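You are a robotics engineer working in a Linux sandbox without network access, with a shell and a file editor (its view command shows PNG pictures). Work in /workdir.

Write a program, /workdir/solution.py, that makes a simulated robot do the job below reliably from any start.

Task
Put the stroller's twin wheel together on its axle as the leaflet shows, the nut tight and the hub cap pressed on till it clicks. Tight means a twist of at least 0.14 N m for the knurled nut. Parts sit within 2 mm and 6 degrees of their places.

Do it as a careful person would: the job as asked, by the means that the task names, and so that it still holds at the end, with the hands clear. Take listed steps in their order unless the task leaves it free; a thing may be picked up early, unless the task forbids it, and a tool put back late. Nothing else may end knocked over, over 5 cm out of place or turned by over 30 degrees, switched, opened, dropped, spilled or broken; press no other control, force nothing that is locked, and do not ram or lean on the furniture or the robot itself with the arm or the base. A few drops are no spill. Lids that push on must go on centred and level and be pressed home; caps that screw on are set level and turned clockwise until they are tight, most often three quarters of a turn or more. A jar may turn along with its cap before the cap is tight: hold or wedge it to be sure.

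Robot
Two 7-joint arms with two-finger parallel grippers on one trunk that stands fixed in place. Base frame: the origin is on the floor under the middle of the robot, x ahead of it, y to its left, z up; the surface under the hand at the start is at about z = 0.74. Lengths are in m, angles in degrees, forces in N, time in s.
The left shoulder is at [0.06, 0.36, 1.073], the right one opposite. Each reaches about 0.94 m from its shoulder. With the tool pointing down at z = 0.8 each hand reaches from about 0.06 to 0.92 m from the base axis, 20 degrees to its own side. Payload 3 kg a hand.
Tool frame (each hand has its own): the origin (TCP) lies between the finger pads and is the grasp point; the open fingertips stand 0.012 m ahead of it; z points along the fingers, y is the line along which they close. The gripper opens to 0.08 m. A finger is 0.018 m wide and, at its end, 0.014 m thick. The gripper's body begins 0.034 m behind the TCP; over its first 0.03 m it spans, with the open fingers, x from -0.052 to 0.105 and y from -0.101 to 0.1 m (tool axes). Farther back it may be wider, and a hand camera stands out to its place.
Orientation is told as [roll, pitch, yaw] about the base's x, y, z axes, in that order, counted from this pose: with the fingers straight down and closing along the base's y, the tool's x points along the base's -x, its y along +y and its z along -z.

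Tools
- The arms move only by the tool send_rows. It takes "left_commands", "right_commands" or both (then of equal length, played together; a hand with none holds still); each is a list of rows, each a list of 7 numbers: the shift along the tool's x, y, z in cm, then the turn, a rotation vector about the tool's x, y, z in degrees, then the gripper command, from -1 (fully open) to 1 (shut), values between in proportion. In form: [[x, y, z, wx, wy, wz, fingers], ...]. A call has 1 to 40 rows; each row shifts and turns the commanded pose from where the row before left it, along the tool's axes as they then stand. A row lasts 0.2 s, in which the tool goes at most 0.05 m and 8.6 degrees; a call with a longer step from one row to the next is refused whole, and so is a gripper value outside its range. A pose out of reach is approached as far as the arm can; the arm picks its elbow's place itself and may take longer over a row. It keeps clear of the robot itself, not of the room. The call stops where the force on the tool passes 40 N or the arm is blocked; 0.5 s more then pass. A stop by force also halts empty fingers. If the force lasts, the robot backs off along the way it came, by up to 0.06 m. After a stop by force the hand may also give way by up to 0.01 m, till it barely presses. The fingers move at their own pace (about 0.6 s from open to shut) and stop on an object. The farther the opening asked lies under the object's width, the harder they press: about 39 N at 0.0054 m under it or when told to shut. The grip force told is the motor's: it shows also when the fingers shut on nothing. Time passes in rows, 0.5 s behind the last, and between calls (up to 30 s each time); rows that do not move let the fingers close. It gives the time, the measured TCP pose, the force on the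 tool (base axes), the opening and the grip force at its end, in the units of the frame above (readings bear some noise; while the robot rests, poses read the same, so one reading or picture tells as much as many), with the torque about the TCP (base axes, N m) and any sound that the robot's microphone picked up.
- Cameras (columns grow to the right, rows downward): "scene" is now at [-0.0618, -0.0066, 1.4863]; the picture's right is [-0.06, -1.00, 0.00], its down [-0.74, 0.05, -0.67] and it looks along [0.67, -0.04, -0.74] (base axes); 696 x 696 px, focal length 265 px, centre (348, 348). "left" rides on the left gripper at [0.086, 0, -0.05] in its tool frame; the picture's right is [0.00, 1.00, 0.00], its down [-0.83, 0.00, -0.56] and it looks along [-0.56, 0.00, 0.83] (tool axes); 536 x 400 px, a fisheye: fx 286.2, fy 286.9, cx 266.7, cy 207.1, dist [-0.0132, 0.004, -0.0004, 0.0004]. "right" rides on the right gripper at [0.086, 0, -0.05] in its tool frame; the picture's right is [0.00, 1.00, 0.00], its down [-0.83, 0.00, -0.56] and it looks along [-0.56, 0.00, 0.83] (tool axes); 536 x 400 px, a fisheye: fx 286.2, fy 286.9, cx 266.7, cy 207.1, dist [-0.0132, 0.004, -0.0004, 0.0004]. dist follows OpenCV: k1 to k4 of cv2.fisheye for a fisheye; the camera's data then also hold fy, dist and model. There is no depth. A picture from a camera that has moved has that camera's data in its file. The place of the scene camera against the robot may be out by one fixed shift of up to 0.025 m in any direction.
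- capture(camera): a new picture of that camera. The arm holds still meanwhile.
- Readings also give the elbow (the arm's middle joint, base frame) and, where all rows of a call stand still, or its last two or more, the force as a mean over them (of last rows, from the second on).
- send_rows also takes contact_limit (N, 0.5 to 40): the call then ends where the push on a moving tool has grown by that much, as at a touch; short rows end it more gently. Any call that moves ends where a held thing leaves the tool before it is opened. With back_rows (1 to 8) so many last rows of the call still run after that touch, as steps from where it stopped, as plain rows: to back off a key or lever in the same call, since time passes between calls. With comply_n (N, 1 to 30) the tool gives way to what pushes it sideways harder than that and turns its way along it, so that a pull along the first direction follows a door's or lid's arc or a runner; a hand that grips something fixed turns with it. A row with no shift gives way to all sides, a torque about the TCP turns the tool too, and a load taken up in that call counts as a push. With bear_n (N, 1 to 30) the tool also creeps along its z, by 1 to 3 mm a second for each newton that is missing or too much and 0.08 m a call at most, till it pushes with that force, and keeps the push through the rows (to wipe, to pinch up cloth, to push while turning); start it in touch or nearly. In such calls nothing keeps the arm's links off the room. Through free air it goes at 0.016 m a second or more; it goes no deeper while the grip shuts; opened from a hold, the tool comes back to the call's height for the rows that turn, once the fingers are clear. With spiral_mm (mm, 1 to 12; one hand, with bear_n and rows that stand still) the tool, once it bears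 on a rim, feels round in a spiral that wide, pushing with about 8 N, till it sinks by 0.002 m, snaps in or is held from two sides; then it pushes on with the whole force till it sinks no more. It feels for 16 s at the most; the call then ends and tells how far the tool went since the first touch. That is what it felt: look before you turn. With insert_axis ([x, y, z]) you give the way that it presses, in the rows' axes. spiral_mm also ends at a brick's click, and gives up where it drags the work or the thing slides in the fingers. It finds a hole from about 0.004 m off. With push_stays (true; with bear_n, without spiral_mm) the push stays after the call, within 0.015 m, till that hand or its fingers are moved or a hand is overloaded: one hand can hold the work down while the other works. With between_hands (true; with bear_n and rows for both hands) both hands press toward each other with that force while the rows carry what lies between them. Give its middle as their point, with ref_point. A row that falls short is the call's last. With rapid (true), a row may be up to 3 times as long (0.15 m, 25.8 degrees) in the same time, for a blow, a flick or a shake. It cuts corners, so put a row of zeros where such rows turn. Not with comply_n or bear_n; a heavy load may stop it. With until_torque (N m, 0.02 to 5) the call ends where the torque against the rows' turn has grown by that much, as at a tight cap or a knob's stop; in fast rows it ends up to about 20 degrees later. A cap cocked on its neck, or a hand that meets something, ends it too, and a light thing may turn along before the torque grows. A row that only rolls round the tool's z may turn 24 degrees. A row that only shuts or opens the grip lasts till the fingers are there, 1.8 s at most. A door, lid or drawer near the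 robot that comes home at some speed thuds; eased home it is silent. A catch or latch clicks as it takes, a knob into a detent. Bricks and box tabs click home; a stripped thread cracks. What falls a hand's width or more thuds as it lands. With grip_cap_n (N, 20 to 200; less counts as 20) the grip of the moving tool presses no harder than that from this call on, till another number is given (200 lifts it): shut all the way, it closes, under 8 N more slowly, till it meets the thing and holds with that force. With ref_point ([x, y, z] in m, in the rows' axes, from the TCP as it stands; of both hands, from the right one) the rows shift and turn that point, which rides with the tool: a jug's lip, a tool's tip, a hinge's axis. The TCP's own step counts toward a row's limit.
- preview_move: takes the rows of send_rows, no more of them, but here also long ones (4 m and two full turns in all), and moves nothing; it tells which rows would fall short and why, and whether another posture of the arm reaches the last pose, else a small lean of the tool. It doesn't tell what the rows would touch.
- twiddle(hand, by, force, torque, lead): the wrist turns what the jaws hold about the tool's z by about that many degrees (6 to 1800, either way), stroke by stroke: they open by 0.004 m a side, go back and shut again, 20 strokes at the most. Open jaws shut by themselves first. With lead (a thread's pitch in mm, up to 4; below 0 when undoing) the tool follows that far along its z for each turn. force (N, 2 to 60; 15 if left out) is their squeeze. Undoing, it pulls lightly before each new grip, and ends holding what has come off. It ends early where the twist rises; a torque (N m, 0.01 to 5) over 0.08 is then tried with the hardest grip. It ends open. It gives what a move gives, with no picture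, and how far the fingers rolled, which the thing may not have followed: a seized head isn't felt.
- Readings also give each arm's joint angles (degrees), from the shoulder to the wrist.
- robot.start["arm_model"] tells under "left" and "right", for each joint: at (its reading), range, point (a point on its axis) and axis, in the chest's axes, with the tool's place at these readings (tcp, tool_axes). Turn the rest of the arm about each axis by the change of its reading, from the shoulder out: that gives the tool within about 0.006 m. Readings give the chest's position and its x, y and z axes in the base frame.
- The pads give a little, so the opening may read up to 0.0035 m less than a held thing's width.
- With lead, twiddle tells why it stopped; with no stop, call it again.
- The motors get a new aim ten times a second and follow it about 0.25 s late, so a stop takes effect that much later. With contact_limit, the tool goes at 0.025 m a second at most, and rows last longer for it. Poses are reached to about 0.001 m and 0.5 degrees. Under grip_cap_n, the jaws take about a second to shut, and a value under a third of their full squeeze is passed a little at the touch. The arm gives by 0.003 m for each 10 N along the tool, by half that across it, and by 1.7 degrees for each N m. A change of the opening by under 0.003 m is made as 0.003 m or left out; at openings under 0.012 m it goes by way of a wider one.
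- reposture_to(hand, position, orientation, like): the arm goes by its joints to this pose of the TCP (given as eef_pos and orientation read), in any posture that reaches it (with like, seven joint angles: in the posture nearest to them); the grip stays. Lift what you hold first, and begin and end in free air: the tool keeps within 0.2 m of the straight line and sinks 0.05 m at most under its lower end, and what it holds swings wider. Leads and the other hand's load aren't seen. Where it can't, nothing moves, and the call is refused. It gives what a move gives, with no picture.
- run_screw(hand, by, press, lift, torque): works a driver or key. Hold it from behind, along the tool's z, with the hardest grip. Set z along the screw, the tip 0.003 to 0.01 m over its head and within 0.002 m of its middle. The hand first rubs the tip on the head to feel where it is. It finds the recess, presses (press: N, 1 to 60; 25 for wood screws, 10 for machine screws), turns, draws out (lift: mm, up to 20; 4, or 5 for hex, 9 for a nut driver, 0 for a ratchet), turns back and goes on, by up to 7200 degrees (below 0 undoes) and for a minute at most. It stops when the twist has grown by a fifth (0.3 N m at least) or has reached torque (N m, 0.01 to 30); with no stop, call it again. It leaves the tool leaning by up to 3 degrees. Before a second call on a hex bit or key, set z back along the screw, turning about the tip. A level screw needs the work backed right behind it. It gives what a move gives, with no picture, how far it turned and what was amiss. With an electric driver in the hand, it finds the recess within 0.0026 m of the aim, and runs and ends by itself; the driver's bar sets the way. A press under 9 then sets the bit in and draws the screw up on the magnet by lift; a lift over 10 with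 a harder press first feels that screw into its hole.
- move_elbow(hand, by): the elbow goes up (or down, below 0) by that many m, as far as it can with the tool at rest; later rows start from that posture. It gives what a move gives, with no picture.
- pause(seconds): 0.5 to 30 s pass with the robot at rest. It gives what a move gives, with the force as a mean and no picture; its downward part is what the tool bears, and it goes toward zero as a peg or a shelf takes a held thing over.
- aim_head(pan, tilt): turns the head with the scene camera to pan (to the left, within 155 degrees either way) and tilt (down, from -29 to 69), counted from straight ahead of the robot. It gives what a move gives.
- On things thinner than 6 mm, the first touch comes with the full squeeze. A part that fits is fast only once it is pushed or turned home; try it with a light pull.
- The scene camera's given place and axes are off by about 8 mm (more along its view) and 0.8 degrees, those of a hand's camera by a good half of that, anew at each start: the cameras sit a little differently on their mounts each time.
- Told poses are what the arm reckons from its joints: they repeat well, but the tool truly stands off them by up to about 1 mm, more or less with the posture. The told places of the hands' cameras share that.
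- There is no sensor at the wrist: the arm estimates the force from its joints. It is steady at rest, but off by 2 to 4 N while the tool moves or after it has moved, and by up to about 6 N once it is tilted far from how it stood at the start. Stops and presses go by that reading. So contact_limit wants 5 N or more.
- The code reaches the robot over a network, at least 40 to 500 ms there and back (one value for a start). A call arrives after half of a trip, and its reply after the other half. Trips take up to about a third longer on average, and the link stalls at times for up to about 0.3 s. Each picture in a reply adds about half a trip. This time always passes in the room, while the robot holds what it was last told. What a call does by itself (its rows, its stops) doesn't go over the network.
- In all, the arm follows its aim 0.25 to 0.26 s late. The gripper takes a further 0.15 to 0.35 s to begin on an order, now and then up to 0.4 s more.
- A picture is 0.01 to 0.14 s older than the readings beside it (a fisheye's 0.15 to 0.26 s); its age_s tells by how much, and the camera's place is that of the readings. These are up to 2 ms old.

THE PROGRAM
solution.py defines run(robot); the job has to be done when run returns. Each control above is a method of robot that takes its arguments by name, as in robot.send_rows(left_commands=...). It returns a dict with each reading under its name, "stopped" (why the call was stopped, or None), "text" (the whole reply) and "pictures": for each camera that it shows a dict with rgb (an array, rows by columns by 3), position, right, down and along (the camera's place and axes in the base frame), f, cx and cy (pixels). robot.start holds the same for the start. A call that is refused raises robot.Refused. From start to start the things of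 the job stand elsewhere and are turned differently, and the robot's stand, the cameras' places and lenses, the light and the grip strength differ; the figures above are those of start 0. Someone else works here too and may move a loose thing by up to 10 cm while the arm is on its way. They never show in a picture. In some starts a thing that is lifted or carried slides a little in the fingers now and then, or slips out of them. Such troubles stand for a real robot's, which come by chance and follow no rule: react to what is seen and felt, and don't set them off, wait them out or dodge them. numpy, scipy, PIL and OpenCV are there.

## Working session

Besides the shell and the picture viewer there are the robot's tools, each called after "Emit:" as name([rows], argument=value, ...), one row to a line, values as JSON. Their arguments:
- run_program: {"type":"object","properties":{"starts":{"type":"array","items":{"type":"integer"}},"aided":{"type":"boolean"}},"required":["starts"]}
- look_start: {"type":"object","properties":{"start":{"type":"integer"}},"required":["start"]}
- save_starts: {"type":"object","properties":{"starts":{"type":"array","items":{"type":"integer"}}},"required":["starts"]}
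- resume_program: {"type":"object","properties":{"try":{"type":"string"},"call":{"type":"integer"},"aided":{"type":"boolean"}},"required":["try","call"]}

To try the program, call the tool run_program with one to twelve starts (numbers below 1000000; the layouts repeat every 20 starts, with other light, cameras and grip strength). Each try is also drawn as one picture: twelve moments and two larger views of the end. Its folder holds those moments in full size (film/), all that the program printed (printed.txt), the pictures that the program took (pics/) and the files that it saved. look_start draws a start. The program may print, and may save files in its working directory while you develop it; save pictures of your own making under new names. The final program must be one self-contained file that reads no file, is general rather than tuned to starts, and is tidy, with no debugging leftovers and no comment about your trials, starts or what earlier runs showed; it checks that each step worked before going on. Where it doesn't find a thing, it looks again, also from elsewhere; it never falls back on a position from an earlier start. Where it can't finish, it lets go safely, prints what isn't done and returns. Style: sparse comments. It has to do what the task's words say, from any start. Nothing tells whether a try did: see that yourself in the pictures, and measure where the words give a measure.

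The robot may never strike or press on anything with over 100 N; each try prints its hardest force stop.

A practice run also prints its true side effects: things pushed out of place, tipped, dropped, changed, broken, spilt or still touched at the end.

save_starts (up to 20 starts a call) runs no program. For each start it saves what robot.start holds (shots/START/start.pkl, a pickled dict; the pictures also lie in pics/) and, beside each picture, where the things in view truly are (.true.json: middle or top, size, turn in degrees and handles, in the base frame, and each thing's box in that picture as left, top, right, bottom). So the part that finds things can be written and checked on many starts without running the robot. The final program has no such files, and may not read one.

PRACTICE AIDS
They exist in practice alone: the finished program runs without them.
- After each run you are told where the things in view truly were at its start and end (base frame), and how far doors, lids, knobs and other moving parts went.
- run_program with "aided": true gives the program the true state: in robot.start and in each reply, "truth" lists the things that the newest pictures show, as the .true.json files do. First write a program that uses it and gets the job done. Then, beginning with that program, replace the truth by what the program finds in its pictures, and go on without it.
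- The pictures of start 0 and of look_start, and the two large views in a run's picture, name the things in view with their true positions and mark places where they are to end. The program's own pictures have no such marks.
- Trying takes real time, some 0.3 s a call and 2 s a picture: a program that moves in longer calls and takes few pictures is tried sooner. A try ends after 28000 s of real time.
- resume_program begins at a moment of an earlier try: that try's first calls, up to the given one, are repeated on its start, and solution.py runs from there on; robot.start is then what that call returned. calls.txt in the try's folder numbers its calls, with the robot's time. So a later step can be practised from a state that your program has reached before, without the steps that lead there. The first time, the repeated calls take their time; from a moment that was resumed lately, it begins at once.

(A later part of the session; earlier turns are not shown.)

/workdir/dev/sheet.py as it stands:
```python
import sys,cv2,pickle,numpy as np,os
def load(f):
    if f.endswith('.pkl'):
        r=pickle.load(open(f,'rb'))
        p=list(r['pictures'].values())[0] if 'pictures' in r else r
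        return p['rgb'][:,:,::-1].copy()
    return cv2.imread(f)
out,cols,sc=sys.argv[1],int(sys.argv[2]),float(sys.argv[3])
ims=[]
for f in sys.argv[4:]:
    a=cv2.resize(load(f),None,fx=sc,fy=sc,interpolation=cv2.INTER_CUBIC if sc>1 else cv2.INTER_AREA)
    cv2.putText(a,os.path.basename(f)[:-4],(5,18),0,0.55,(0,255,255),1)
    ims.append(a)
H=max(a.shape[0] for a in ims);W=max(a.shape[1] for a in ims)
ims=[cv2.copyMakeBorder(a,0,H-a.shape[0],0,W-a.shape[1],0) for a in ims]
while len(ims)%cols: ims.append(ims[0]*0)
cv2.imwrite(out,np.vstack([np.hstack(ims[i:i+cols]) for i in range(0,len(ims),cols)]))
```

```bash
cd /workdir; cat $(ls -d runs/*|tail -1)/printed.txt | head -32
```

```text
arrive     [-51.  331.2 190.3] [0.4, 0.1, 0.1] [1.1, 0.2, 0.2] 3.0
zero       [-50.9 332.9 190.4] [0.5, 0.1, 0.2] [1.3, 0.4, 0.6] 3.9
zero5      [-50.9 333.  190.5] [0.5, 0.0, 0.2] [1.2, 0.3, 0.7] 5.5
pause      [-50.9 333.  190.5] [0.5, 0.0, 0.2] [1.3, 0.4, 0.7] 8.2
corr       [-51.1 333.4 190.5] [0.5, 0.0, 0.3] [0.9, 1.1, 0.1] 9.9
corr       [-51.4 332.7 190.9] [0.8, 0.0, 0.2] [1.7, 0.7, 0.5] 12.1
corr       [-52.3 327.3 191.2] [2.1, -0.4, -0.1] [1.5, -0.5, 0.9] 14.1
corr       [-52.3 327.8 190.5] [2.4, -0.5, -0.3] [0.9, 1.1, 1.2] 15.8
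x-0.3      [-52.3 327.8 190.3] [2.4, -0.5, -0.3] [1.3, 1.6, 0.9] 16.6
x-0.3      [-52.3 327.8 190.3] [2.4, -0.5, -0.3] [1.4, 1.5, 1.0] 17.5
x-0.3      [-53.4 328.  190.3] [2.4, -0.5, -0.3] [1.7, 1.3, 0.1] 18.4
x-0.3      [-53.4 328.  190.3] [2.4, -0.5, -0.3] [1.5, 1.1, 0.1] 19.2
y+0.3      [-53.4 328.  190.3] [2.4, -0.5, -0.3] [1.5, 1.2, 0.3] 20.1
y+0.3      [-53.2 329.1 190.3] [2.4, -0.5, -0.3] [1.4, -0.3, -0.3] 21.0
y+0.3      [-53.2 329.  190.3] [2.4, -0.5, -0.3] [1.5, -0.3, -0.2] 21.9
y+0.3      [-53.2 329.  190.3] [2.4, -0.5, -0.3] [1.3, -0.2, -0.2] 22.8
z-5        [-53.1 329.2 185.5] [2.4, -0.5, -0.3] [2.1, 1.1, 1.4] 25.6
z-5        [-53.2 329.3 180.8] [2.4, -0.5, -0.3] [3.1, 0.3, 2.0] 28.3
z-5        [-52.9 329.4 175.1] [2.4, -0.5, -0.3] [1.6, 0.8, 1.8] 30.9
z-5 fast   [-53.1 329.7 170.5] [2.4, -0.5, -0.3] [1.5, 0.1, 2.2] 31.8
z-5 fast   [-53.2 329.6 165.5] [2.4, -0.5, -0.3] [1.5, 0.6, 2.2] 32.7
z-5 fast   [-53.2 330.4 160.2] [2.4, -0.5, -0.3] [1.2, 0.5, 1.5] 33.6
arrive     [-0.4  0.5  0.5] [0.4, -0.1, 0.2] [0.2, 0.6, 1.5] 35.8
zero       [-0.4  0.4  0.5] [0.3, -0.2, 0.1] [0.4, 0.5, 1.4] 36.7
zero5      [-0.4  0.3  0.5] [0.3, -0.2, 0.1] [0.4, 0.4, 1.4] 38.4
pause      [-0.4  0.3  0.5] [0.3, -0.2, 0.1] [0.5, 0.5, 1.4] 41.1
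corr       [ 0.6 -0.8  0.3] [-0.2, 0.3, 0.1] [0.9, 1.0, 0.9] 41.9
corr       [ 0.3  0.5 -1. ] [-0.2, -0.1, 0.1] [0.7, 0.0, -0.3] 42.8
corr       [-0.2  0.3  0.4] [0.3, -0.2, -0.4] [0.3, 0.9, 0.4] 43.7
corr       [-0.3  0.1  0.3] [-0.2, -0.1, 0.1] [0.5, 0.1, 0.4] 44.6
x-0.3      [-0.2  0.2  0.4] [-0.2, -0.2, 0.1] [0.5, 0.1, 0.3] 45.4
x-0.3      [-0.2  0.2  0.4] [-0.2, -0.2, 0.1] [0.4, -0.1, 0.2] 46.3
```

```bash
cd /workdir; cat > dev/base1.py <<'E'
import numpy as np, cv2, pickle
from scipy.spatial.transform import Rotation as Rot
R0 = np.diag([-1.0, 1.0, -1.0])
def ori(roll=0, pitch=0, yaw=0):
    return Rot.from_euler('xyz', [roll, pitch, yaw], degrees=True).as_matrix() @ R0
class Bot:
    def __init__(s, robot):
        s.r = robot; s.last = robot.start; s.n=0
        s.grip = {h: (1 if s.last[h+'_grasp_force']>5 else 1-s.last[h+'_grip_width']/0.04) for h in ('left','right')}
        s.cmd={h:s.pose(h) for h in s.grip}
    def pose(s, h):
        return np.array(s.last[h+'_eef_pos'], float), ori(*s.last[h+'_orientation'])
    def rows(s, h, p, R, step=0.04, turn=8):
        p0, Ra = s.cmd[h]
        rv = Rot.from_matrix(Ra.T @ R).as_rotvec()
        n = int(max(1, np.ceil(np.linalg.norm(p-p0)/step), np.ceil(np.degrees(np.linalg.norm(rv))/turn)))
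        out = []; Rc = Ra
        for i in range(n):
            out.append([*(100*Rc.T @ (p-p0)/n), *np.degrees(rv/n), np.clip(s.grip[h],-1,1)])
            Rc = Rc @ Rot.from_rotvec(rv/n).as_matrix()
        return [[float(v) for v in r] for r in out]
    def say(s,tag,h):
        L=s.last
        extra={k:v for k,v in L.items() if not any(k.startswith(x) for x in('left','right','chest','head','time','text','stopped','truth','pictures','arm_model'))}
        print(f"{L['time_s']:6.1f} {tag} {h[0]}",L[h+'_eef_pos'],L[h+'_orientation'],'F',L[h+'_wrist_force'],'w',L[h+'_grip_width'],L[h+'_grasp_force'],L['stopped'] or '',extra or '')
    def move(s, h, p, R=None, step=0.04, turn=8, w=None, tag=None, **kw):
        p=np.array(p,float); R=s.cmd[h][1] if R is None else R
        if w is not None: s.grip[h]=1-w/0.04
        s.last = s.r.send_rows(**{h+'_commands': s.rows(h, p, R, step, turn)}, **kw)
        q,Rq = s.pose(h)
        s.cmd[h]=(p,R)
        if s.last['stopped'] or np.linalg.norm(q-p)>0.002 or 'bear_n' in kw:
            s.cmd[h]=(q,Rq); tag=tag or 'off %s'%np.round(p,4)
        if tag: s.say(tag,h)
        return s.last
    def settle(s,h,p,R=None,tol=0.0003):
        p=np.array(p,float)
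        s.move(h,p,R,step=0.02)
        for i in range(6):
            e=p-s.pose(h)[0]
            if np.linalg.norm(e[:2])<tol: break
            s.move(h,s.cmd[h][0]+0.7*e)
    def jaws(s,h,w,tag=None,**kw): return s.move(h,s.cmd[h][0],w=w,tag=tag,**kw)
    def snap(s, cam, name=None):
        rep = s.r.capture(camera=cam)
        s.n+=1
        rep['pose']=s.pose(cam) if cam!='scene' else None; rep['last']=s.last
        pickle.dump(rep, open(f'shot_{s.n:02d}_{name or ""}.pkl','wb'))
        s.truth=rep.get('truth',[])
        return rep
    def tell(s,name):
        for t in s.truth:
            if t['name']==name: print('     truth',name,t['centre'],'tilt',t['tilt'],'yaw',t['yaw'],t['foot_top_z'])
PARK={'left':[0.40,0.42,1.0],'right':[0.40,-0.42,1.0]}
E
cat dev/base1.py > solution.py; cat >> solution.py <<'E'
def run(robot):
    b = Bot(robot)
    T={}
    for t in robot.start['truth']: T.setdefault(t['name'],[]).append(t)
    A=np.array(T['axle wheel'][0]['centre']); TIP=0.864
    b.move('right',PARK['right'],ori())
    def thread(h,name,i,dia,depth,yaw=0,off=(0,0)):
        t=T[name][i]; c=np.array(t['centre']); foot,top=t['foot_top_z']
        R=ori(0,0,yaw)
        b.move(h,[c[0],c[1],0.92],R,w=dia+0.016)
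        z=top+0.012-depth
        b.settle(h,[c[0],c[1],z+0.015]); b.move(h,[c[0],c[1],z],step=0.01)
        b.jaws(h,0,tag='grip '+name)
        b.move(h,[c[0],c[1],0.92])
        under=z-foot
        a=A[:2]+off
        b.move(h,[*a,0.92]); b.snap(h,'hover')
        b.settle(h,[*a,TIP+under+0.003]); b.snap(h,'near'); b.tell(name)
        b.move(h,[*a,TIP+0.034-0.064],step=0.005,contact_limit=6,tag='down')
        b.snap(h,'down'); b.tell(name)
        b.jaws(h,dia+0.012,tag='open')
        b.move(h,[*a,0.90],tag='up'); b.snap(h,'after'); b.tell(name); b.tell('axle wheel')
    thread('left','brake ring',0,0.052,0.0065)
    thread('left','nylon washer',0,0.021,0.006)
    thread('left','ball bearing',0,0.022,0.008)
    thread('left','spacer sleeve',0,0.014,0.012)
E
```

```text
(no output)
```

Emit:
run_program(starts=[0], aided=true)

```text
start 0: the program ran to its end; ended at 90 s after 84 calls; force stops 0; side effects: none; picture: runs/006_start0/film.png
truly, at the start (base frame, m): axle wheel middle [0.618, -0.015, 0.807], turned -90.0 degrees; brake ring middle [0.481, 0.009, 0.744], turned 44.0 degrees; nylon washer middle [0.573, 0.21, 0.759], turned -90.0 degrees; ball bearing middle [0.643, 0.245, 0.761], turned -90.0 degrees; spacer sleeve middle [0.775, 0.257, 0.761], turned -20.0 degrees; ball bearing middle [0.643, 0.305, 0.761], turned -90.0 degrees; nylon washer middle [0.573, 0.265, 0.759], turned -90.0 degrees; loose wheel middle [0.693, -0.215, 0.763], turned -70.0 degrees; nylon washer middle [0.573, 0.32, 0.759], turned -90.0 degrees; leg bracket middle [0.763, 0.017, 0.766], turned -104.0 degrees; knurled nut middle [0.558, 0.091, 0.756], turned 163.0 degrees; hub cap middle [0.561, -0.407, 0.765], turned -38.0 degrees; blue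 work board middle [0.658, -0.015, 0.749], turned -90.0 degrees
truly, at the end (base frame, m): axle wheel middle [0.618, -0.015, 0.807], turned -90.0 degrees; brake ring middle [0.618, -0.015, 0.78], turned 41.0 degrees; ball bearing middle [0.618, -0.015, 0.79], turned -91.0 degrees; spacer sleeve middle [0.618, -0.015, 0.805], turned -11.0 degrees; ball bearing middle [0.643, 0.305, 0.761], turned -90.0 degrees; nylon washer middle [0.573, 0.265, 0.759], turned -90.0 degrees; loose wheel middle [0.693, -0.215, 0.763], turned -70.0 degrees; nylon washer middle [0.573, 0.32, 0.759], turned -90.0 degrees; leg bracket middle [0.763, 0.017, 0.766], turned -104.0 degrees; knurled nut middle [0.558, 0.091, 0.756], turned 163.0 degrees; hub cap middle [0.561, -0.407, 0.765], turned -38.0 degrees; blue work board middle [0.658, -0.015, 0.749], turned -90.0 degrees; twin wheel leaflet middle [0.939, -0.03, 0.873], turned -90.0 degrees
84, -0.0155, 0.8597] [-0.2, -0.2, -0.2] F [1.3, 1.1, -0.8] w 0.0328 0.0  
  48.6 up l [0.618, -0.0156, 0.9004] [-0.2, -0.2, -0.1] F [1.5, 1.0, 0.3] w 0.0328 0.1  
     truth nylon washer [0.618, -0.015, 0.785] tilt 0 yaw -90.0 [0.784, 0.787]
     truth nylon washer [0.573, 0.265, 0.759] tilt 0 yaw -90.0 [0.758, 0.761]
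     truth nylon washer [0.573, 0.32, 0.759] tilt 0 yaw -90.0 [0.758, 0.761]
     truth axle wheel [0.618, -0.015, 0.807] tilt 0 yaw -90.0 [0.75, 0.864]
  57.1 grip ball bearing l [0.6426, 0.2443, 0.7703] [0.2, 0.1, 0.2] F [1.2, 1.3, 1.3] w 0.021 39.5  
     truth ball bearing [0.618, -0.015, 0.87] tilt 7 yaw -90.0 [0.865, 0.875]
     truth ball bearing [0.643, 0.305, 0.761] tilt 0 yaw -90.0 [0.758, 0.765]
  65.3 down l [0.6181, -0.0144, 0.8743] [-0.1, 0.2, -0.2] F [1.1, 1.7, 1.1] w 0.021 38.7 stopped in row 3 (left hand): the force on the tool changed by as much as was asked; the commanded pose now lies on the row's line, as far along as the tool got 
     truth ball bearing [0.618, -0.015, 0.867] tilt 7 yaw -90.0 [0.862, 0.871]
     truth ball bearing [0.643, 0.305, 0.761] tilt 0 yaw -90.0 [0.758, 0.765]
  66.7 open l [0.6181, -0.0145, 0.8743] [-0.1, 0.2, -0.2] F [1.3, 1.5, 1.1] w 0.034 0.0  
  67.6 up l [0.6184, -0.016, 0.9002] [-0.2, 0.2, -0.1] F [0.7, 0.3, -0.6] w 0.034 0.0  
     truth ball bearing [0.618, -0.015, 0.79] tilt 0 yaw -91.0 [0.787, 0.794]
     truth ball bearing [0.643, 0.305, 0.761] tilt 0 yaw -90.0 [0.758, 0.765]
     truth axle wheel [0.618, -0.015, 0.807] tilt 0 yaw -90.0 [0.75, 0.864]
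  72.3 off [0.775 0.257 0.787] l [0.774, 0.2573, 0.7892] [0.3, -0.2, 0.2] F [1.1, 0.5, 0.5] w 0.03 0.0  
  75.5 grip spacer sleeve l [0.7749, 0.2571, 0.7709] [0.3, -0.1, 0.2] F [1.0, 0.5, 1.0] w 0.0122 38.9  
     truth spacer sleeve [0.618, -0.016, 0.879] tilt 0 yaw -20.0 [0.868, 0.89]
  87.5 down l [0.6185, -0.0153, 0.8837] [0.3, -0.2, 0.2] F [0.6, 1.6, 0.7] w 0.0122 39.1 stopped in row 3 (left hand): the force on the tool changed by as much as was asked; the commanded pose now lies on the row's line, as far along as the tool got 
     truth spacer sleeve [0.618, -0.016, 0.874] tilt 0 yaw -20.0 [0.863, 0.885]
  89.0 open l [0.6186, -0.0153, 0.8837] [0.3, -0.2, 0.2] F [0.6, 1.6, 0.9] w 0.026 0.1  
  89.9 up l [0.6172, -0.0151, 0.8991] [0.3, -0.1, 0.2] F [1.9, 0.0, -0.2] w 0.026 0.0  
     truth spacer sleeve [0.618, -0.015, 0.805] tilt 0 yaw -11.0 [0.794, 0.816]
     truth axle wheel [0.618, -0.015, 0.807] tilt 0 yaw -90.0 [0.75, 0.864]
```

```bash
cd /workdir; R=$(ls -d runs/*|tail -1); head -22 $R/printed.txt; python3 dev/sheet.py dev/a.png 4 0.75 $R/shot*.pkl
```

```text
  15.6 grip brake ring l [0.4805, 0.0086, 0.7539] [0.0, 0.0, 0.1] F [1.6, 0.4, 1.9] w 0.0502 38.7  
     truth brake ring [0.619, -0.015, 0.87] tilt 0 yaw 44.0 [0.866, 0.874]
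  22.5 down l [0.6177, -0.0146, 0.8762] [0.1, 0.1, 0.1] F [1.4, 0.9, 1.7] w 0.05 38.5 stopped in row 3 (left hand): the force on the tool changed by as much as was asked; the commanded pose now lies on the row's line, as far along as the tool got 
     truth brake ring [0.619, -0.015, 0.866] tilt 0 yaw 44.0 [0.862, 0.87]
  24.0 open l [0.6176, -0.0155, 0.8762] [0.1, 0.1, 0.1] F [2.1, 0.4, 0.5] w 0.064 0.0  
  24.9 up l [0.6178, -0.0158, 0.9] [0.0, 0.0, 0.0] F [0.6, 0.6, -0.5] w 0.064 0.0  
     truth brake ring [0.618, -0.015, 0.78] tilt 0 yaw 41.0 [0.776, 0.784]
     truth axle wheel [0.618, -0.015, 0.807] tilt 0 yaw -90.0 [0.75, 0.864]
  34.0 grip nylon washer l [0.5735, 0.2091, 0.7667] [-0.2, -0.2, -0.2] F [0.7, 1.4, 0.8] w 0.0197 38.9  
     truth nylon washer [0.617, -0.015, 0.869] tilt 3 yaw -90.0 [0.867, 0.871]
     truth nylon washer [0.573, 0.265, 0.759] tilt 0 yaw -90.0 [0.758, 0.761]
     truth nylon washer [0.573, 0.32, 0.759] tilt 0 yaw -90.0 [0.758, 0.761]
  46.2 down l [0.6184, -0.0145, 0.8594] [-0.2, -0.2, -0.2] F [1.7, 1.4, -0.4] w 0.0197 38.7 stopped in row 5 (left hand): the force on the tool changed by as much as was asked; the commanded pose now lies on the row's line, as far along as the tool got 
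     truth nylon washer [0.618, -0.015, 0.852] tilt 3 yaw -90.0 [0.85, 0.855]
     truth nylon washer [0.573, 0.265, 0.759] tilt 0 yaw -90.0 [0.758, 0.761]
     truth nylon washer [0.573, 0.32, 0.759] tilt 0 yaw -90.0 [0.758, 0.761]
  47.5 open l [0.6184, -0.0155, 0.8597] [-0.2, -0.2, -0.2] F [1.3, 1.1, -0.8] w 0.0328 0.0  
  48.6 up l [0.618, -0.0156, 0.9004] [-0.2, -0.2, -0.1] F [1.5, 1.0, 0.3] w 0.0328 0.1  
     truth nylon washer [0.618, -0.015, 0.785] tilt 0 yaw -90.0 [0.784, 0.787]
     truth nylon washer [0.573, 0.265, 0.759] tilt 0 yaw -90.0 [0.758, 0.761]
     truth nylon washer [0.573, 0.32, 0.759] tilt 0 yaw -90.0 [0.758, 0.761]
     truth axle wheel [0.618, -0.015, 0.807] tilt 0 yaw -90.0 [0.75, 0.864]
```

View /workdir/dev/a.png

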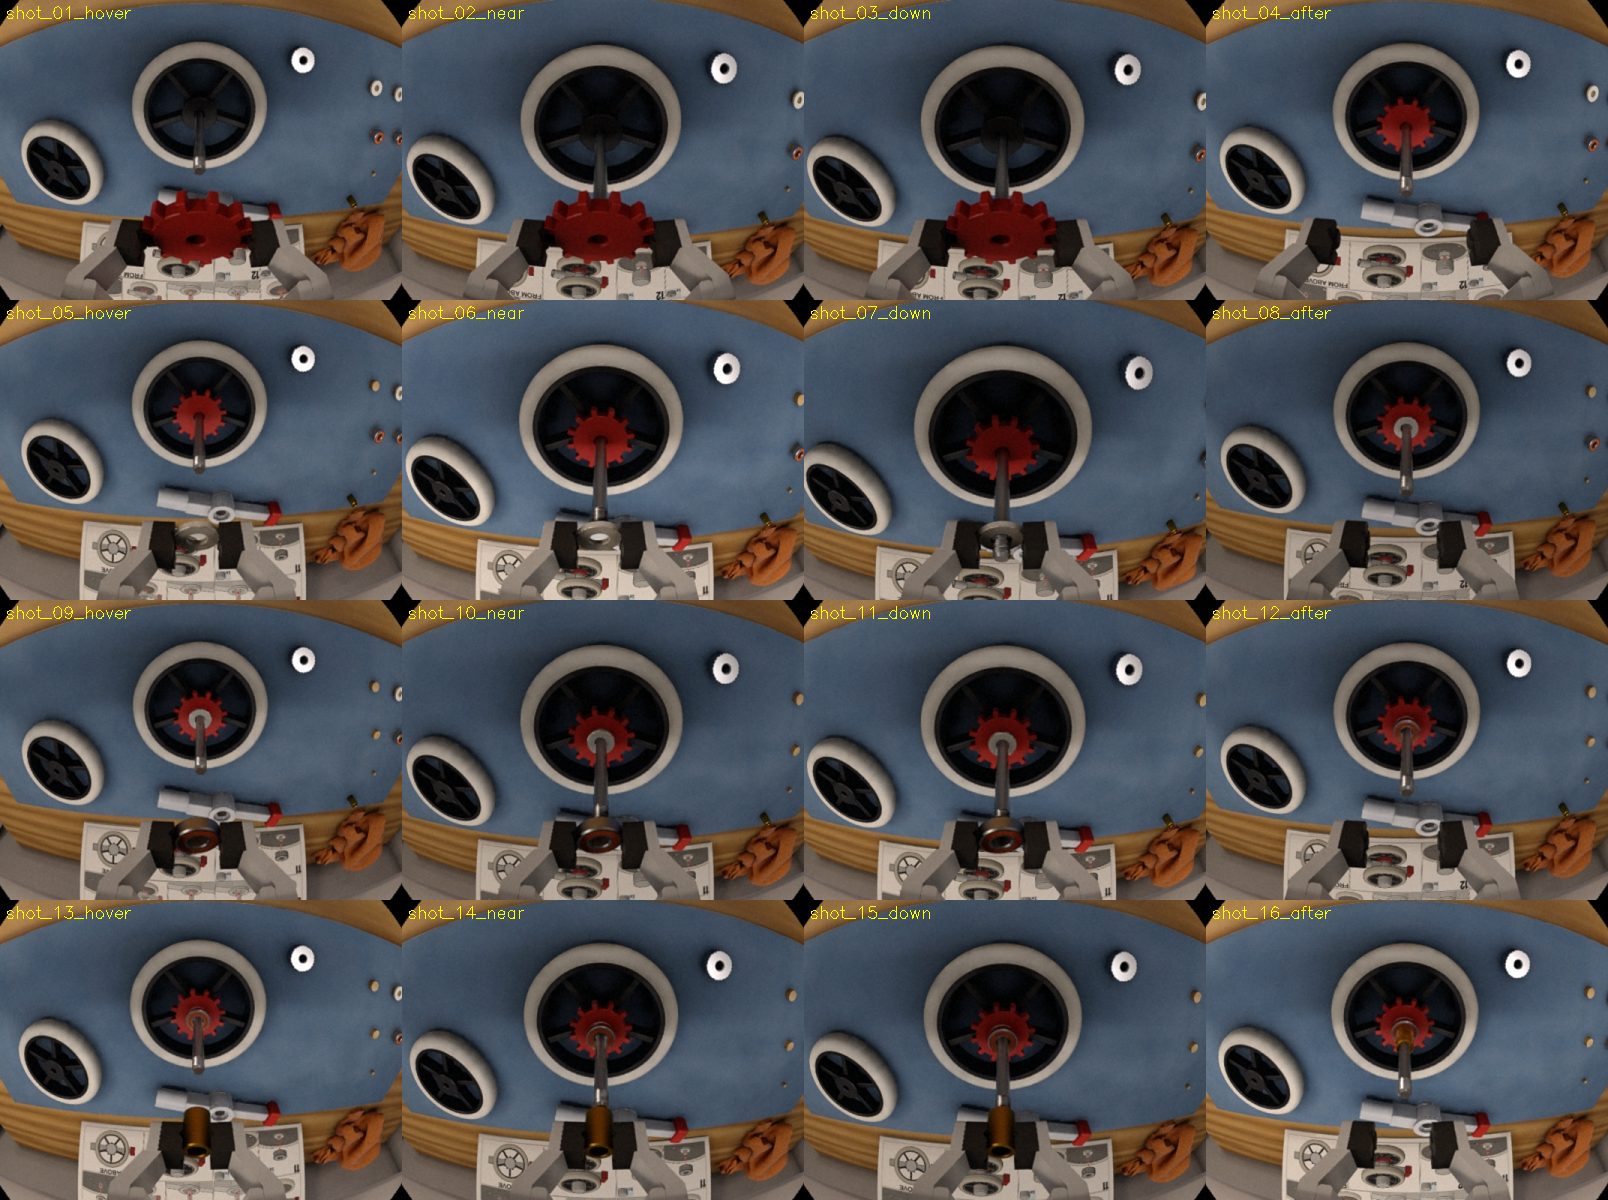

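```bash
cd /workdir; cat dev/base1.py > solution.py; cat >> solution.py <<'E'
def run(robot):
    b = Bot(robot)
    T={}
    for t in robot.start['truth']: T.setdefault(t['name'],[]).append(t)
    A=np.array(T['axle wheel'][0]['centre']); TIP=0.864
    b.move('right',PARK['right'],ori())
    def thread(h,name,i,dia,depth,yaw=0,off=(0,0)):
        t=T[name][i]; c=np.array(t['centre']); foot,top=t['foot_top_z']
        R=ori(0,0,yaw)
        b.move(h,[c[0],c[1],0.92],R,w=dia+0.016)
        z=top+0.012-depth
        b.settle(h,[c[0],c[1],z+0.015]); b.move(h,[c[0],c[1],z],step=0.01)
        b.jaws(h,0,tag='grip '+name)
        b.move(h,[c[0],c[1],0.92])
        under=z-foot
        b.move(h,[*A[:2],0.92])
        for off in ((0,0),(0.001,0),(0,0.002)):
          for meth in ('plain','comply','bear','spiral'):
            a=A[:2]+off
            b.settle(h,[*a,TIP+under+0.002])
            tag=f'{meth} {off}'
            if meth=='plain': b.move(h,[*a,0.85],step=0.003,contact_limit=14)
            if meth=='comply': b.move(h,[*a,0.85],step=0.002,contact_limit=14,comply_n=2)
            if meth=='bear': b.last=robot.send_rows(left_commands=[[0,0,0,0,0,0,1]]*15,bear_n=8,comply_n=2)
            if meth=='spiral': b.last=robot.send_rows(left_commands=[[0,0,0,0,0,0,1]]*2,bear_n=8,spiral_mm=3)
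            b.say(tag,h); b.cmd[h]=(b.pose(h)[0],R if meth=='plain' else b.pose(h)[1])
            if meth=='spiral' and off==(0,0): print(b.last['text'][-500:])
            b.snap(h,meth)
            print('      ',[(t['centre'],t['tilt']) for t in b.truth if t['name']=='axle wheel' or t['name']==name and t['centre'][2]>0.78])
            b.move(h,[*b.pose(h)[0][:2],0.885],R,step=0.01)
            A[:]=[t for t in b.snap(h)['truth'] if t['name']=='axle wheel'][0]['centre']
    thread('left','ball bearing',0,0.022,0.011)
E
```

```text
(no output)
```

Emit:
run_program(starts=[0], aided=true)

```text
start 0: the program ran to its end; ended at 111 s after 88 calls; force stops 0; side effects: sw bearing0 is still touched; picture: runs/007_start0/film.png
truly, at the start (base frame, m): axle wheel middle [0.618, -0.015, 0.807], turned -90.0 degrees; brake ring middle [0.481, 0.009, 0.744], turned 44.0 degrees; nylon washer middle [0.573, 0.21, 0.759], turned -90.0 degrees; ball bearing middle [0.643, 0.245, 0.761], turned -90.0 degrees; spacer sleeve middle [0.775, 0.257, 0.761], turned -20.0 degrees; ball bearing middle [0.643, 0.305, 0.761], turned -90.0 degrees; nylon washer middle [0.573, 0.265, 0.759], turned -90.0 degrees; loose wheel middle [0.693, -0.215, 0.763], turned -70.0 degrees; nylon washer middle [0.573, 0.32, 0.759], turned -90.0 degrees; leg bracket middle [0.763, 0.017, 0.766], turned -104.0 degrees; knurled nut middle [0.558, 0.091, 0.756], turned 163.0 degrees; hub cap middle [0.561, -0.407, 0.765], turned -38.0 degrees; blue work board middle [0.658, -0.015, 0.749], turned -90.0 degrees
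truly, at the end (base frame, m): axle wheel middle [0.596, -0.012, 0.807], turned -91.0 degrees; brake ring middle [0.481, 0.009, 0.744], turned 44.0 degrees; nylon washer middle [0.573, 0.21, 0.759], turned -90.0 degrees; ball bearing middle [0.601, -0.012, 0.882], turned -90.0 degrees; spacer sleeve middle [0.775, 0.257, 0.761], turned -20.0 degrees; ball bearing middle [0.643, 0.305, 0.761], turned -90.0 degrees; nylon washer middle [0.573, 0.265, 0.759], turned -90.0 degrees; loose wheel middle [0.693, -0.215, 0.763], turned -70.0 degrees; nylon washer middle [0.573, 0.32, 0.759], turned -90.0 degrees; leg bracket middle [0.763, 0.017, 0.766], turned -104.0 degrees; knurled nut middle [0.558, 0.091, 0.756], turned 163.0 degrees; hub cap middle [0.561, -0.407, 0.765], turned -38.0 degrees; blue work board middle [0.658, -0.015, 0.749], turned -90.0 degrees; twin wheel leaflet middle [0.939, -0.03, 0.873], turned -90.0 degrees
, 0) l [0.6125, -0.0157, 0.8579] [0.5, -1.5, 0.8] F [0.0, 1.2, 6.1] w 0.0208 39.2  
       [([0.612, -0.016, 0.807], 0), ([0.612, -0.016, 0.855], 10)]
  61.7 off [ 0.6125 -0.0157  0.885 ] l [0.6123, -0.0161, 0.8825] [0.1, -0.3, -0.2] F [0.9, 1.4, 0.0] w 0.0208 39.0  
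  67.7 spiral (0.001, 0) l [0.6106, -0.0151, 0.8594] [0.0, -0.7, -0.2] F [2.7, 1.1, 2.0] w 0.0208 39.1 stopped in row 2 (left hand): it sank and bears again, or is held from two sides; the commanded pose is now the measured one {'the left tool went since the first touch': [-0.0011, 0.0005, -0.0091]}
       [([0.61, -0.016, 0.807], 0), ([0.61, -0.016, 0.856], 11)]
  73.1 off [ 0.608 -0.013  0.85 ] l [0.6084, -0.0135, 0.8582] [-0.2, -0.5, -0.3] F [0.6, 0.2, -0.9] w 0.0208 39.0 stopped in row 9 (left hand): the force on the tool changed by as much as was asked; the commanded pose now lies on the row's line, as far along as the tool got 
  73.1 plain (0, 0.002) l [0.6084, -0.0135, 0.8582] [-0.2, -0.5, -0.3] F [0.6, 0.2, -0.9] w 0.0208 39.0 stopped in row 9 (left hand): the force on the tool changed by as much as was asked; the commanded pose now lies on the row's line, as far along as the tool got 
       [([0.607, -0.014, 0.808], 1), ([0.608, -0.014, 0.855], 11)]
  84.3 off [ 0.603 -0.012  0.85 ] l [0.6034, -0.0134, 0.8591] [0.2, -0.4, 0.2] F [1.4, -1.2, 1.9] w 0.0208 39.1 stopped in row 13 (left hand): the force on the tool changed by as much as was asked; the commanded pose now lies on the row's line, as far along as the tool got 
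  84.3 comply (0, 0.002) l [0.6034, -0.0134, 0.8591] [0.2, -0.4, 0.2] F [1.4, -1.2, 1.9] w 0.0208 39.1 stopped in row 13 (left hand): the force on the tool changed by as much as was asked; the commanded pose now lies on the row's line, as far along as the tool got 
       [([0.603, -0.014, 0.807], 0), ([0.603, -0.014, 0.856], 11)]
  93.4 bear (0, 0.002) l [0.5998, -0.0128, 0.8593] [-0.7, 0.0, 1.0] F [0.1, 0.4, 7.8] w 0.0208 39.1  
       [([0.6, -0.014, 0.807], 0), ([0.6, -0.013, 0.856], 11)]
  94.9 off [ 0.5998 -0.0128  0.885 ] l [0.6001, -0.0114, 0.8818] [-0.2, 0.4, 0.4] F [1.7, 0.6, -1.7] w 0.0208 39.0  
 109.3 spiral (0, 0.002) l [0.6011, -0.0119, 0.8554] [0.0, -0.2, 0.3] F [-0.1, 0.1, 0.6] w 0.0208 39.0 stopped in row 2 (left hand): it sank and bears again, or is held from two sides; the commanded pose is now the measured one {'the left tool went since the first touch': [0.0026, 0.0007, -0.0072]}
       [([0.599, -0.012, 0.809], 2), ([0.601, -0.012, 0.852], 11)]
```

```bash
cd /workdir; R=$(ls -d runs/*|tail -1); grep -v ' off ' $R/printed.txt | cut -c1-330 | head -32
```

```text
   8.9 grip ball bearing l [0.6426, 0.2445, 0.7656] [0.0, 0.0, 0.1] F [1.0, 1.3, 1.4] w 0.021 39.3  
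  17.8 plain (0, 0) l [0.618, -0.0147, 0.8496] [0.0, 0.0, 0.1] F [1.8, 2.5, 2.4] w 0.021 39.2  
       [([0.618, -0.015, 0.807], 0), ([0.618, -0.015, 0.846], 4)]
  27.4 comply (0, 0) l [0.6179, -0.0143, 0.849] [-0.5, 1.0, 0.6] F [1.7, 0.5, 1.6] w 0.021 39.1  
       [([0.618, -0.015, 0.807], 0), ([0.618, -0.015, 0.845], 4)]
  34.0 bear (0, 0) l [0.6176, -0.0148, 0.8557] [1.6, 0.2, 0.2] F [2.7, 1.2, 1.2] w 0.021 39.2  
       [([0.618, -0.015, 0.807], 0), ([0.617, -0.015, 0.852], 2)]
  42.8 spiral (0, 0) l [0.6179, -0.0146, 0.8294] [-0.1, 0.0, -0.3] F [1.7, 0.7, 2.0] w 0.021 38.7 stopped in row 2 (left hand): it sank and bears again, or is held from two sides; the commanded pose is now the measured one {'the left tool went since the first touch': [-0.0001, 0.0002, -0.03]}
rce: 0.1
right_joint angles: [8.1, -32.7, -19.1, 160.1, -13.0, 51.9, 0.0]
right_elbow: [-0.0399, -0.402, 1.381]
left joints allow a turn about the tool's z of: [270.0, -110.0]
the left tool went since the first touch: [-0.0001, 0.0002, -0.03]
chest position: [-0.0, -0.0001, 1.0729]
chest axes: [[1.0, 0.0, 0.0], [0.0, 1.0, 0.0], [0.0, 0.0, 1.0]]
head pan, tilt: [-3.7, 48.1]
stopped in row 2 (left hand): it sank and bears again, or is held from two sides; the commanded pose is now the measured one
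       [([0.618, -0.015, 0.807], 0), ([0.618, -0.015, 0.826], 3)]
  48.1 plain (0.001, 0) l [0.6196, -0.0148, 0.8684] [-0.1, 0.0, -0.2] F [0.7, 0.9, 0.0] w 0.0208 39.0 stopped in row 6 (left hand): the force on the tool changed by as much as was asked; the commanded pose now lies on the row's line, as far along as the tool got 
       [([0.618, -0.015, 0.807], 0), ([0.619, -0.015, 0.866], 11)]
  53.9 comply (0.001, 0) l [0.6183, -0.0144, 0.8557] [-0.3, -1.7, 0.2] F [0.5, 2.7, 8.7] w 0.0208 39.1  
       [([0.618, -0.015, 0.807], 0), ([0.618, -0.015, 0.852], 10)]
  60.2 bear (0.001, 0) l [0.6125, -0.0157, 0.8579] [0.5, -1.5, 0.8] F [0.0, 1.2, 6.1] w 0.0208 39.2  
       [([0.612, -0.016, 0.807], 0), ([0.612, -0.016, 0.855], 10)]
  67.7 spiral (0.001, 0) l [0.6106, -0.0151, 0.8594] [0.0, -0.7, -0.2] F [2.7, 1.1, 2.0] w 0.0208 39.1 stopped in row 2 (left hand): it sank and bears again, or is held from two sides; the commanded pose is now the measured one {'the left tool went since the first touch': [-0.0011, 0.0005, -0.0091]}
       [([0.61, -0.016, 0.807], 0), ([0.61, -0.016, 0.856], 11)]
  73.1 plain (0, 0.002) l [0.6084, -0.0135, 0.8582] [-0.2, -0.5, -0.3] F [0.6, 0.2, -0.9] w 0.0208 39.0 stopped in row 9 (left hand): the force on the tool changed by as much as was asked; the commanded pose now lies on the row's line, as far along as the tool got 
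       [([0.607, -0.014, 0.808], 1), ([0.608, -0.014, 0.855], 11)]
  84.3 comply (0, 0.002) l [0.6034, -0.0134, 0.8591] [0.2, -0.4, 0.2] F [1.4, -1.2, 1.9] w 0.0208 39.1 stopped in row 13 (left hand): the force on the tool changed by as much as was asked; the commanded pose now lies on the row's line, as far along as the tool got 
       [([0.603, -0.014, 0.807], 0), ([0.603, -0.014, 0.856], 11)]
  93.4 bear (0, 0.002) l [0.5998, -0.0128, 0.8593] [-0.7, 0.0, 1.0] F [0.1, 0.4, 7.8] w 0.0208 39.1  
       [([0.6, -0.014, 0.807], 0), ([0.6, -0.013, 0.856], 11)]
```

```bash
cd /workdir; cat dev/base1.py > solution.py; cat >> solution.py <<'E'
def run(robot):
    b = Bot(robot)
    T={}
    for t in robot.start['truth']: T.setdefault(t['name'],[]).append(t)
    A=np.array(T['axle wheel'][0]['centre']); TIP=0.864
    CAM=np.array([0.086,0,-0.05]); AL=np.array([-0.56,0,0.83])
    b.move('right',PARK['right'],ori())
    # axle tip close
    R=ori(0,-50,0)
    c=np.array([A[0]-0.05,A[1],0.875])
    b.move('left',c-R@CAM+[0,0,0.08],R); b.move('left',c-R@CAM,R,tag='tip'); b.snap('left','tip')
    b.move('left',c-R@CAM+[0,0,0.1],R); b.move('left',[0.5,0.1,1.0],ori())
    # other hand looks at the fingers
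    for yaw in (0,50,90):
        b.move('left',[0.5,0.1,1.0],ori(0,0,yaw))
        R=ori(0,-60,90)
        c=np.array([0.5,-0.06,0.97])
        b.move('right',c-R@CAM+[0,-0.1,-0.05],R,tag='r')
        b.move('right',c-R@CAM+[0,0,-0.05],R,tag='r'); b.snap('right','fing')
        b.move('right',c-R@CAM+[0,-0.1,-0.05],R)
    b.move('right',PARK['right'],ori())
    h='left'
    def trial(name,i,dia,depths,yaw=0):
        t=T[name][i]; c=np.array(t['centre']); foot,top=t['foot_top_z']
        b.move(h,[c[0],c[1],0.9],ori(0,0,yaw),w=dia+0.014)
        for depth,cap in depths:
            z=top+0.012-depth
            b.settle(h,[c[0],c[1],z+0.01]); b.move(h,[c[0],c[1],z],step=0.005)
            b.jaws(h,0,grip_cap_n=cap)
            b.move(h,[c[0],c[1],z+0.03],step=0.01); b.snap(h,name)
            print(name,depth,cap,b.last['left_grip_width'],b.last['left_grasp_force'],b.last['left_eef_pos'],[(t['centre'],t['tilt']) for t in b.truth if t['name']==name and t['centre'][2]>0.775])
            b.move(h,[c[0],c[1],z+0.0005],step=0.01); b.jaws(h,dia+0.014)
            b.move(h,[c[0],c[1],z+0.03]); b.snap(h,'put')
            c=min([np.array(t['centre']) for t in b.truth if t['name']==name],key=lambda q:np.linalg.norm(q-c))
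        b.move(h,[c[0],c[1],0.9])
    trial('ball bearing',0,0.022,[(0.005,200),(0.008,200),(0.011,200),(0.0135,200),(0.005,20),(0.008,20),(0.011,20),(0.0135,20)])
    trial('nylon washer',0,0.021,[(0.003,200),(0.006,200),(0.009,200),(0.003,20),(0.006,20),(0.009,20)])
E
```

```text
(no output)
```

Emit:
run_program(starts=[0], aided=true)

```text
start 0: the program ran to its end; ended at 218 s after 198 calls; force stops 4, the hardest at 40 N; side effects: none; picture: runs/008_start0/film.png
truly, at the start (base frame, m): axle wheel middle [0.618, -0.015, 0.807], turned -90.0 degrees; brake ring middle [0.481, 0.009, 0.744], turned 44.0 degrees; nylon washer middle [0.573, 0.21, 0.759], turned -90.0 degrees; ball bearing middle [0.643, 0.245, 0.761], turned -90.0 degrees; spacer sleeve middle [0.775, 0.257, 0.761], turned -20.0 degrees; ball bearing middle [0.643, 0.305, 0.761], turned -90.0 degrees; nylon washer middle [0.573, 0.265, 0.759], turned -90.0 degrees; loose wheel middle [0.693, -0.215, 0.763], turned -70.0 degrees; nylon washer middle [0.573, 0.32, 0.759], turned -90.0 degrees; leg bracket middle [0.763, 0.017, 0.766], turned -104.0 degrees; knurled nut middle [0.558, 0.091, 0.756], turned 163.0 degrees; hub cap middle [0.561, -0.407, 0.765], turned -38.0 degrees; blue work board middle [0.658, -0.015, 0.749], turned -90.0 degrees
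truly, at the end (base frame, m): axle wheel middle [0.617, -0.017, 0.807], turned -89.0 degrees; brake ring middle [0.481, 0.009, 0.744], turned 44.0 degrees; nylon washer middle [0.564, 0.222, 0.76], turned 180.0 degrees; ball bearing middle [0.639, 0.221, 0.753], turned 113.0 degrees; spacer sleeve middle [0.771, 0.256, 0.761], turned -19.0 degrees; ball bearing middle [0.639, 0.302, 0.761], turned -89.0 degrees; nylon washer middle [0.571, 0.255, 0.757], turned -106.0 degrees; loose wheel middle [0.694, -0.217, 0.763], turned -69.0 degrees; nylon washer middle [0.569, 0.316, 0.759], turned -89.0 degrees; leg bracket middle [0.762, 0.015, 0.766], turned -103.0 degrees; knurled nut middle [0.556, 0.088, 0.756], turned 163.0 degrees; hub cap middle [0.564, -0.41, 0.765], turned -38.0 degrees; blue work board middle [0.657, -0.017, 0.749], turned -89.0 degrees; orange toddler top middle [0.929, 0.368, 0.764], its own corners (two of the hem, then the upper outer ends) [[0.942, 0.465, 0.745], [1.017, 0.282, 0.743], [0.953, 0.325, 0.748], [0.874, 0.363, 0.743]], the middle of its top edge [0.995, 0.392, 0.741], 20% lying open
.0347 0.0  {'stops so far': '3, the hardest at 40 N'}
 158.7 off [0.5865 0.2225 0.7701] l [0.5871, 0.219, 0.7703] [-0.7, -0.1, -0.2] F [1.3, -5.1, 8.6] w 0.0 31.0  {'stops so far': '3, the hardest at 40 N'}
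 160.0 off [0.587 0.223 0.797] l [0.5864, 0.2271, 0.7941] [0.0, 0.0, -0.1] F [2.3, 0.6, -0.8] w 0.0 30.4  {'stops so far': '3, the hardest at 40 N'}
nylon washer 0.006 200 0.0 30.4 [0.5864, 0.2271, 0.7941] []
 171.6 off [0.586 0.222 0.764] l [0.5867, 0.222, 0.7695] [0.0, 0.0, 0.0] F [1.0, 0.4, 0.0] w 0.0351 0.2 stopped in row 3 (left hand): the force on the tool passed its limit at 40 N (the readings are from after the stop); the commanded pose is now the measured one {'stops so far': '4, the hardest at 40 N'}
nylon washer 0.009 200 0.0 30.0 [0.5864, 0.2218, 0.7941] []
 175.7 off [0.586  0.222  0.7645] l [0.5859, 0.222, 0.7703] [-0.3, 0.1, 0.0] F [-2.5, 0.7, 15.4] w 0.0 30.7  {'stops so far': '4, the hardest at 40 N'}
 178.5 off [0.586 0.222 0.794] l [0.5865, 0.2217, 0.7881] [-0.4, 0.2, 0.0] F [0.4, 1.3, -0.2] w 0.0351 0.1  {'stops so far': '4, the hardest at 40 N'}
nylon washer 0.003 20 0.0 23.2 [0.5854, 0.222, 0.7997] []
 192.5 off [0.586 0.222 0.767] l [0.5856, 0.2214, 0.7701] [-0.6, -0.1, 0.0] F [-1.5, 1.3, 9.2] w 0.0351 0.0  {'stops so far': '4, the hardest at 40 N'}
 196.0 off [0.586 0.222 0.797] l [0.5859, 0.2223, 0.794] [-0.4, 0.0, -0.1] F [0.8, 1.1, -0.5] w 0.0 0.1  {'stops so far': '4, the hardest at 40 N'}
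nylon washer 0.006 20 0.0 0.1 [0.5859, 0.2223, 0.794] []
 197.6 off [0.586  0.222  0.7675] l [0.5859, 0.2222, 0.7702] [-0.4, 0.1, -0.2] F [1.0, -0.2, 7.4] w 0.0 0.4  {'stops so far': '4, the hardest at 40 N'}
 200.3 off [0.586 0.222 0.797] l [0.586, 0.2222, 0.7949] [-0.4, 0.0, -0.1] F [1.5, 1.0, -0.6] w 0.0351 0.0  {'stops so far': '4, the hardest at 40 N'}
 207.3 off [0.586 0.222 0.764] l [0.5873, 0.2217, 0.7665] [0.1, 0.1, 0.0] F [0.2, 0.6, 9.2] w 0.0351 0.1  {'stops so far': '4, the hardest at 40 N'}
 210.3 off [0.5873 0.2217 0.7665] l [0.5869, 0.2214, 0.7644] [0.0, -0.3, 0.0] F [4.6, 0.4, 3.3] w 0.0029 20.1  {'stops so far': '4, the hardest at 40 N'}
nylon washer 0.009 20 0.0029 20.3 [0.5853, 0.2218, 0.793] [([0.58, 0.222, 0.789], 90)]
 213.1 off [0.586  0.222  0.7645] l [0.5852, 0.222, 0.7702] [-0.5, 0.0, -0.2] F [-3.6, 2.3, 18.5] w 0.0029 20.2  {'stops so far': '4, the hardest at 40 N'}
 216.1 off [0.586 0.222 0.794] l [0.586, 0.222, 0.7879] [-0.5, 0.0, -0.3] F [1.1, 0.6, -0.3] w 0.0349 0.0  {'stops so far': '4, the hardest at 40 N'}
```

```bash
cd /workdir; R=$(ls -d runs/*|tail -1); head -8 $R/printed.txt | cut -c1-200; python3 dev/sheet.py dev/a.png 2 1.5 $R/shot_0[1-4]*.pkl
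```

```text
   6.3 tip l [0.6615, -0.0155, 0.9095] [-0.3, -50.1, 0.3] F [0.8, 0.6, 0.9] w 0.08 0.0  
  14.6 r r [0.4995, -0.0736, 0.9689] [0.4, -60.2, 89.7] F [0.0, -0.2, 0.8] w 0.08 0.0  
  15.9 r r [0.5002, 0.0227, 0.9689] [0.5, -60.8, 89.4] F [0.8, -5.0, -3.7] w 0.08 0.0  
  17.4 off [ 0.5    -0.0737  0.9695] r [0.4995, -0.0702, 0.9712] [-0.6, -59.3, 90.8] F [1.1, 0.4, -0.2] w 0.08 0.0  
  20.4 r r [0.5004, -0.0732, 0.97] [0.4, -59.8, 89.5] F [1.1, 1.1, 0.6] w 0.08 0.1  
  21.6 r r [0.5004, 0.0258, 0.9692] [0.6, -59.7, 89.3] F [1.0, 0.3, -1.2] w 0.08 0.2  
  27.7 r r [0.5001, -0.0733, 0.9701] [0.4, -59.7, 89.5] F [-1.4, 0.1, -1.1] w 0.08 0.3  
  29.0 r r [0.5004, 0.0263, 0.9692] [0.6, -59.7, 89.4] F [0.0, 0.3, 0.0] w 0.08 0.1  
```

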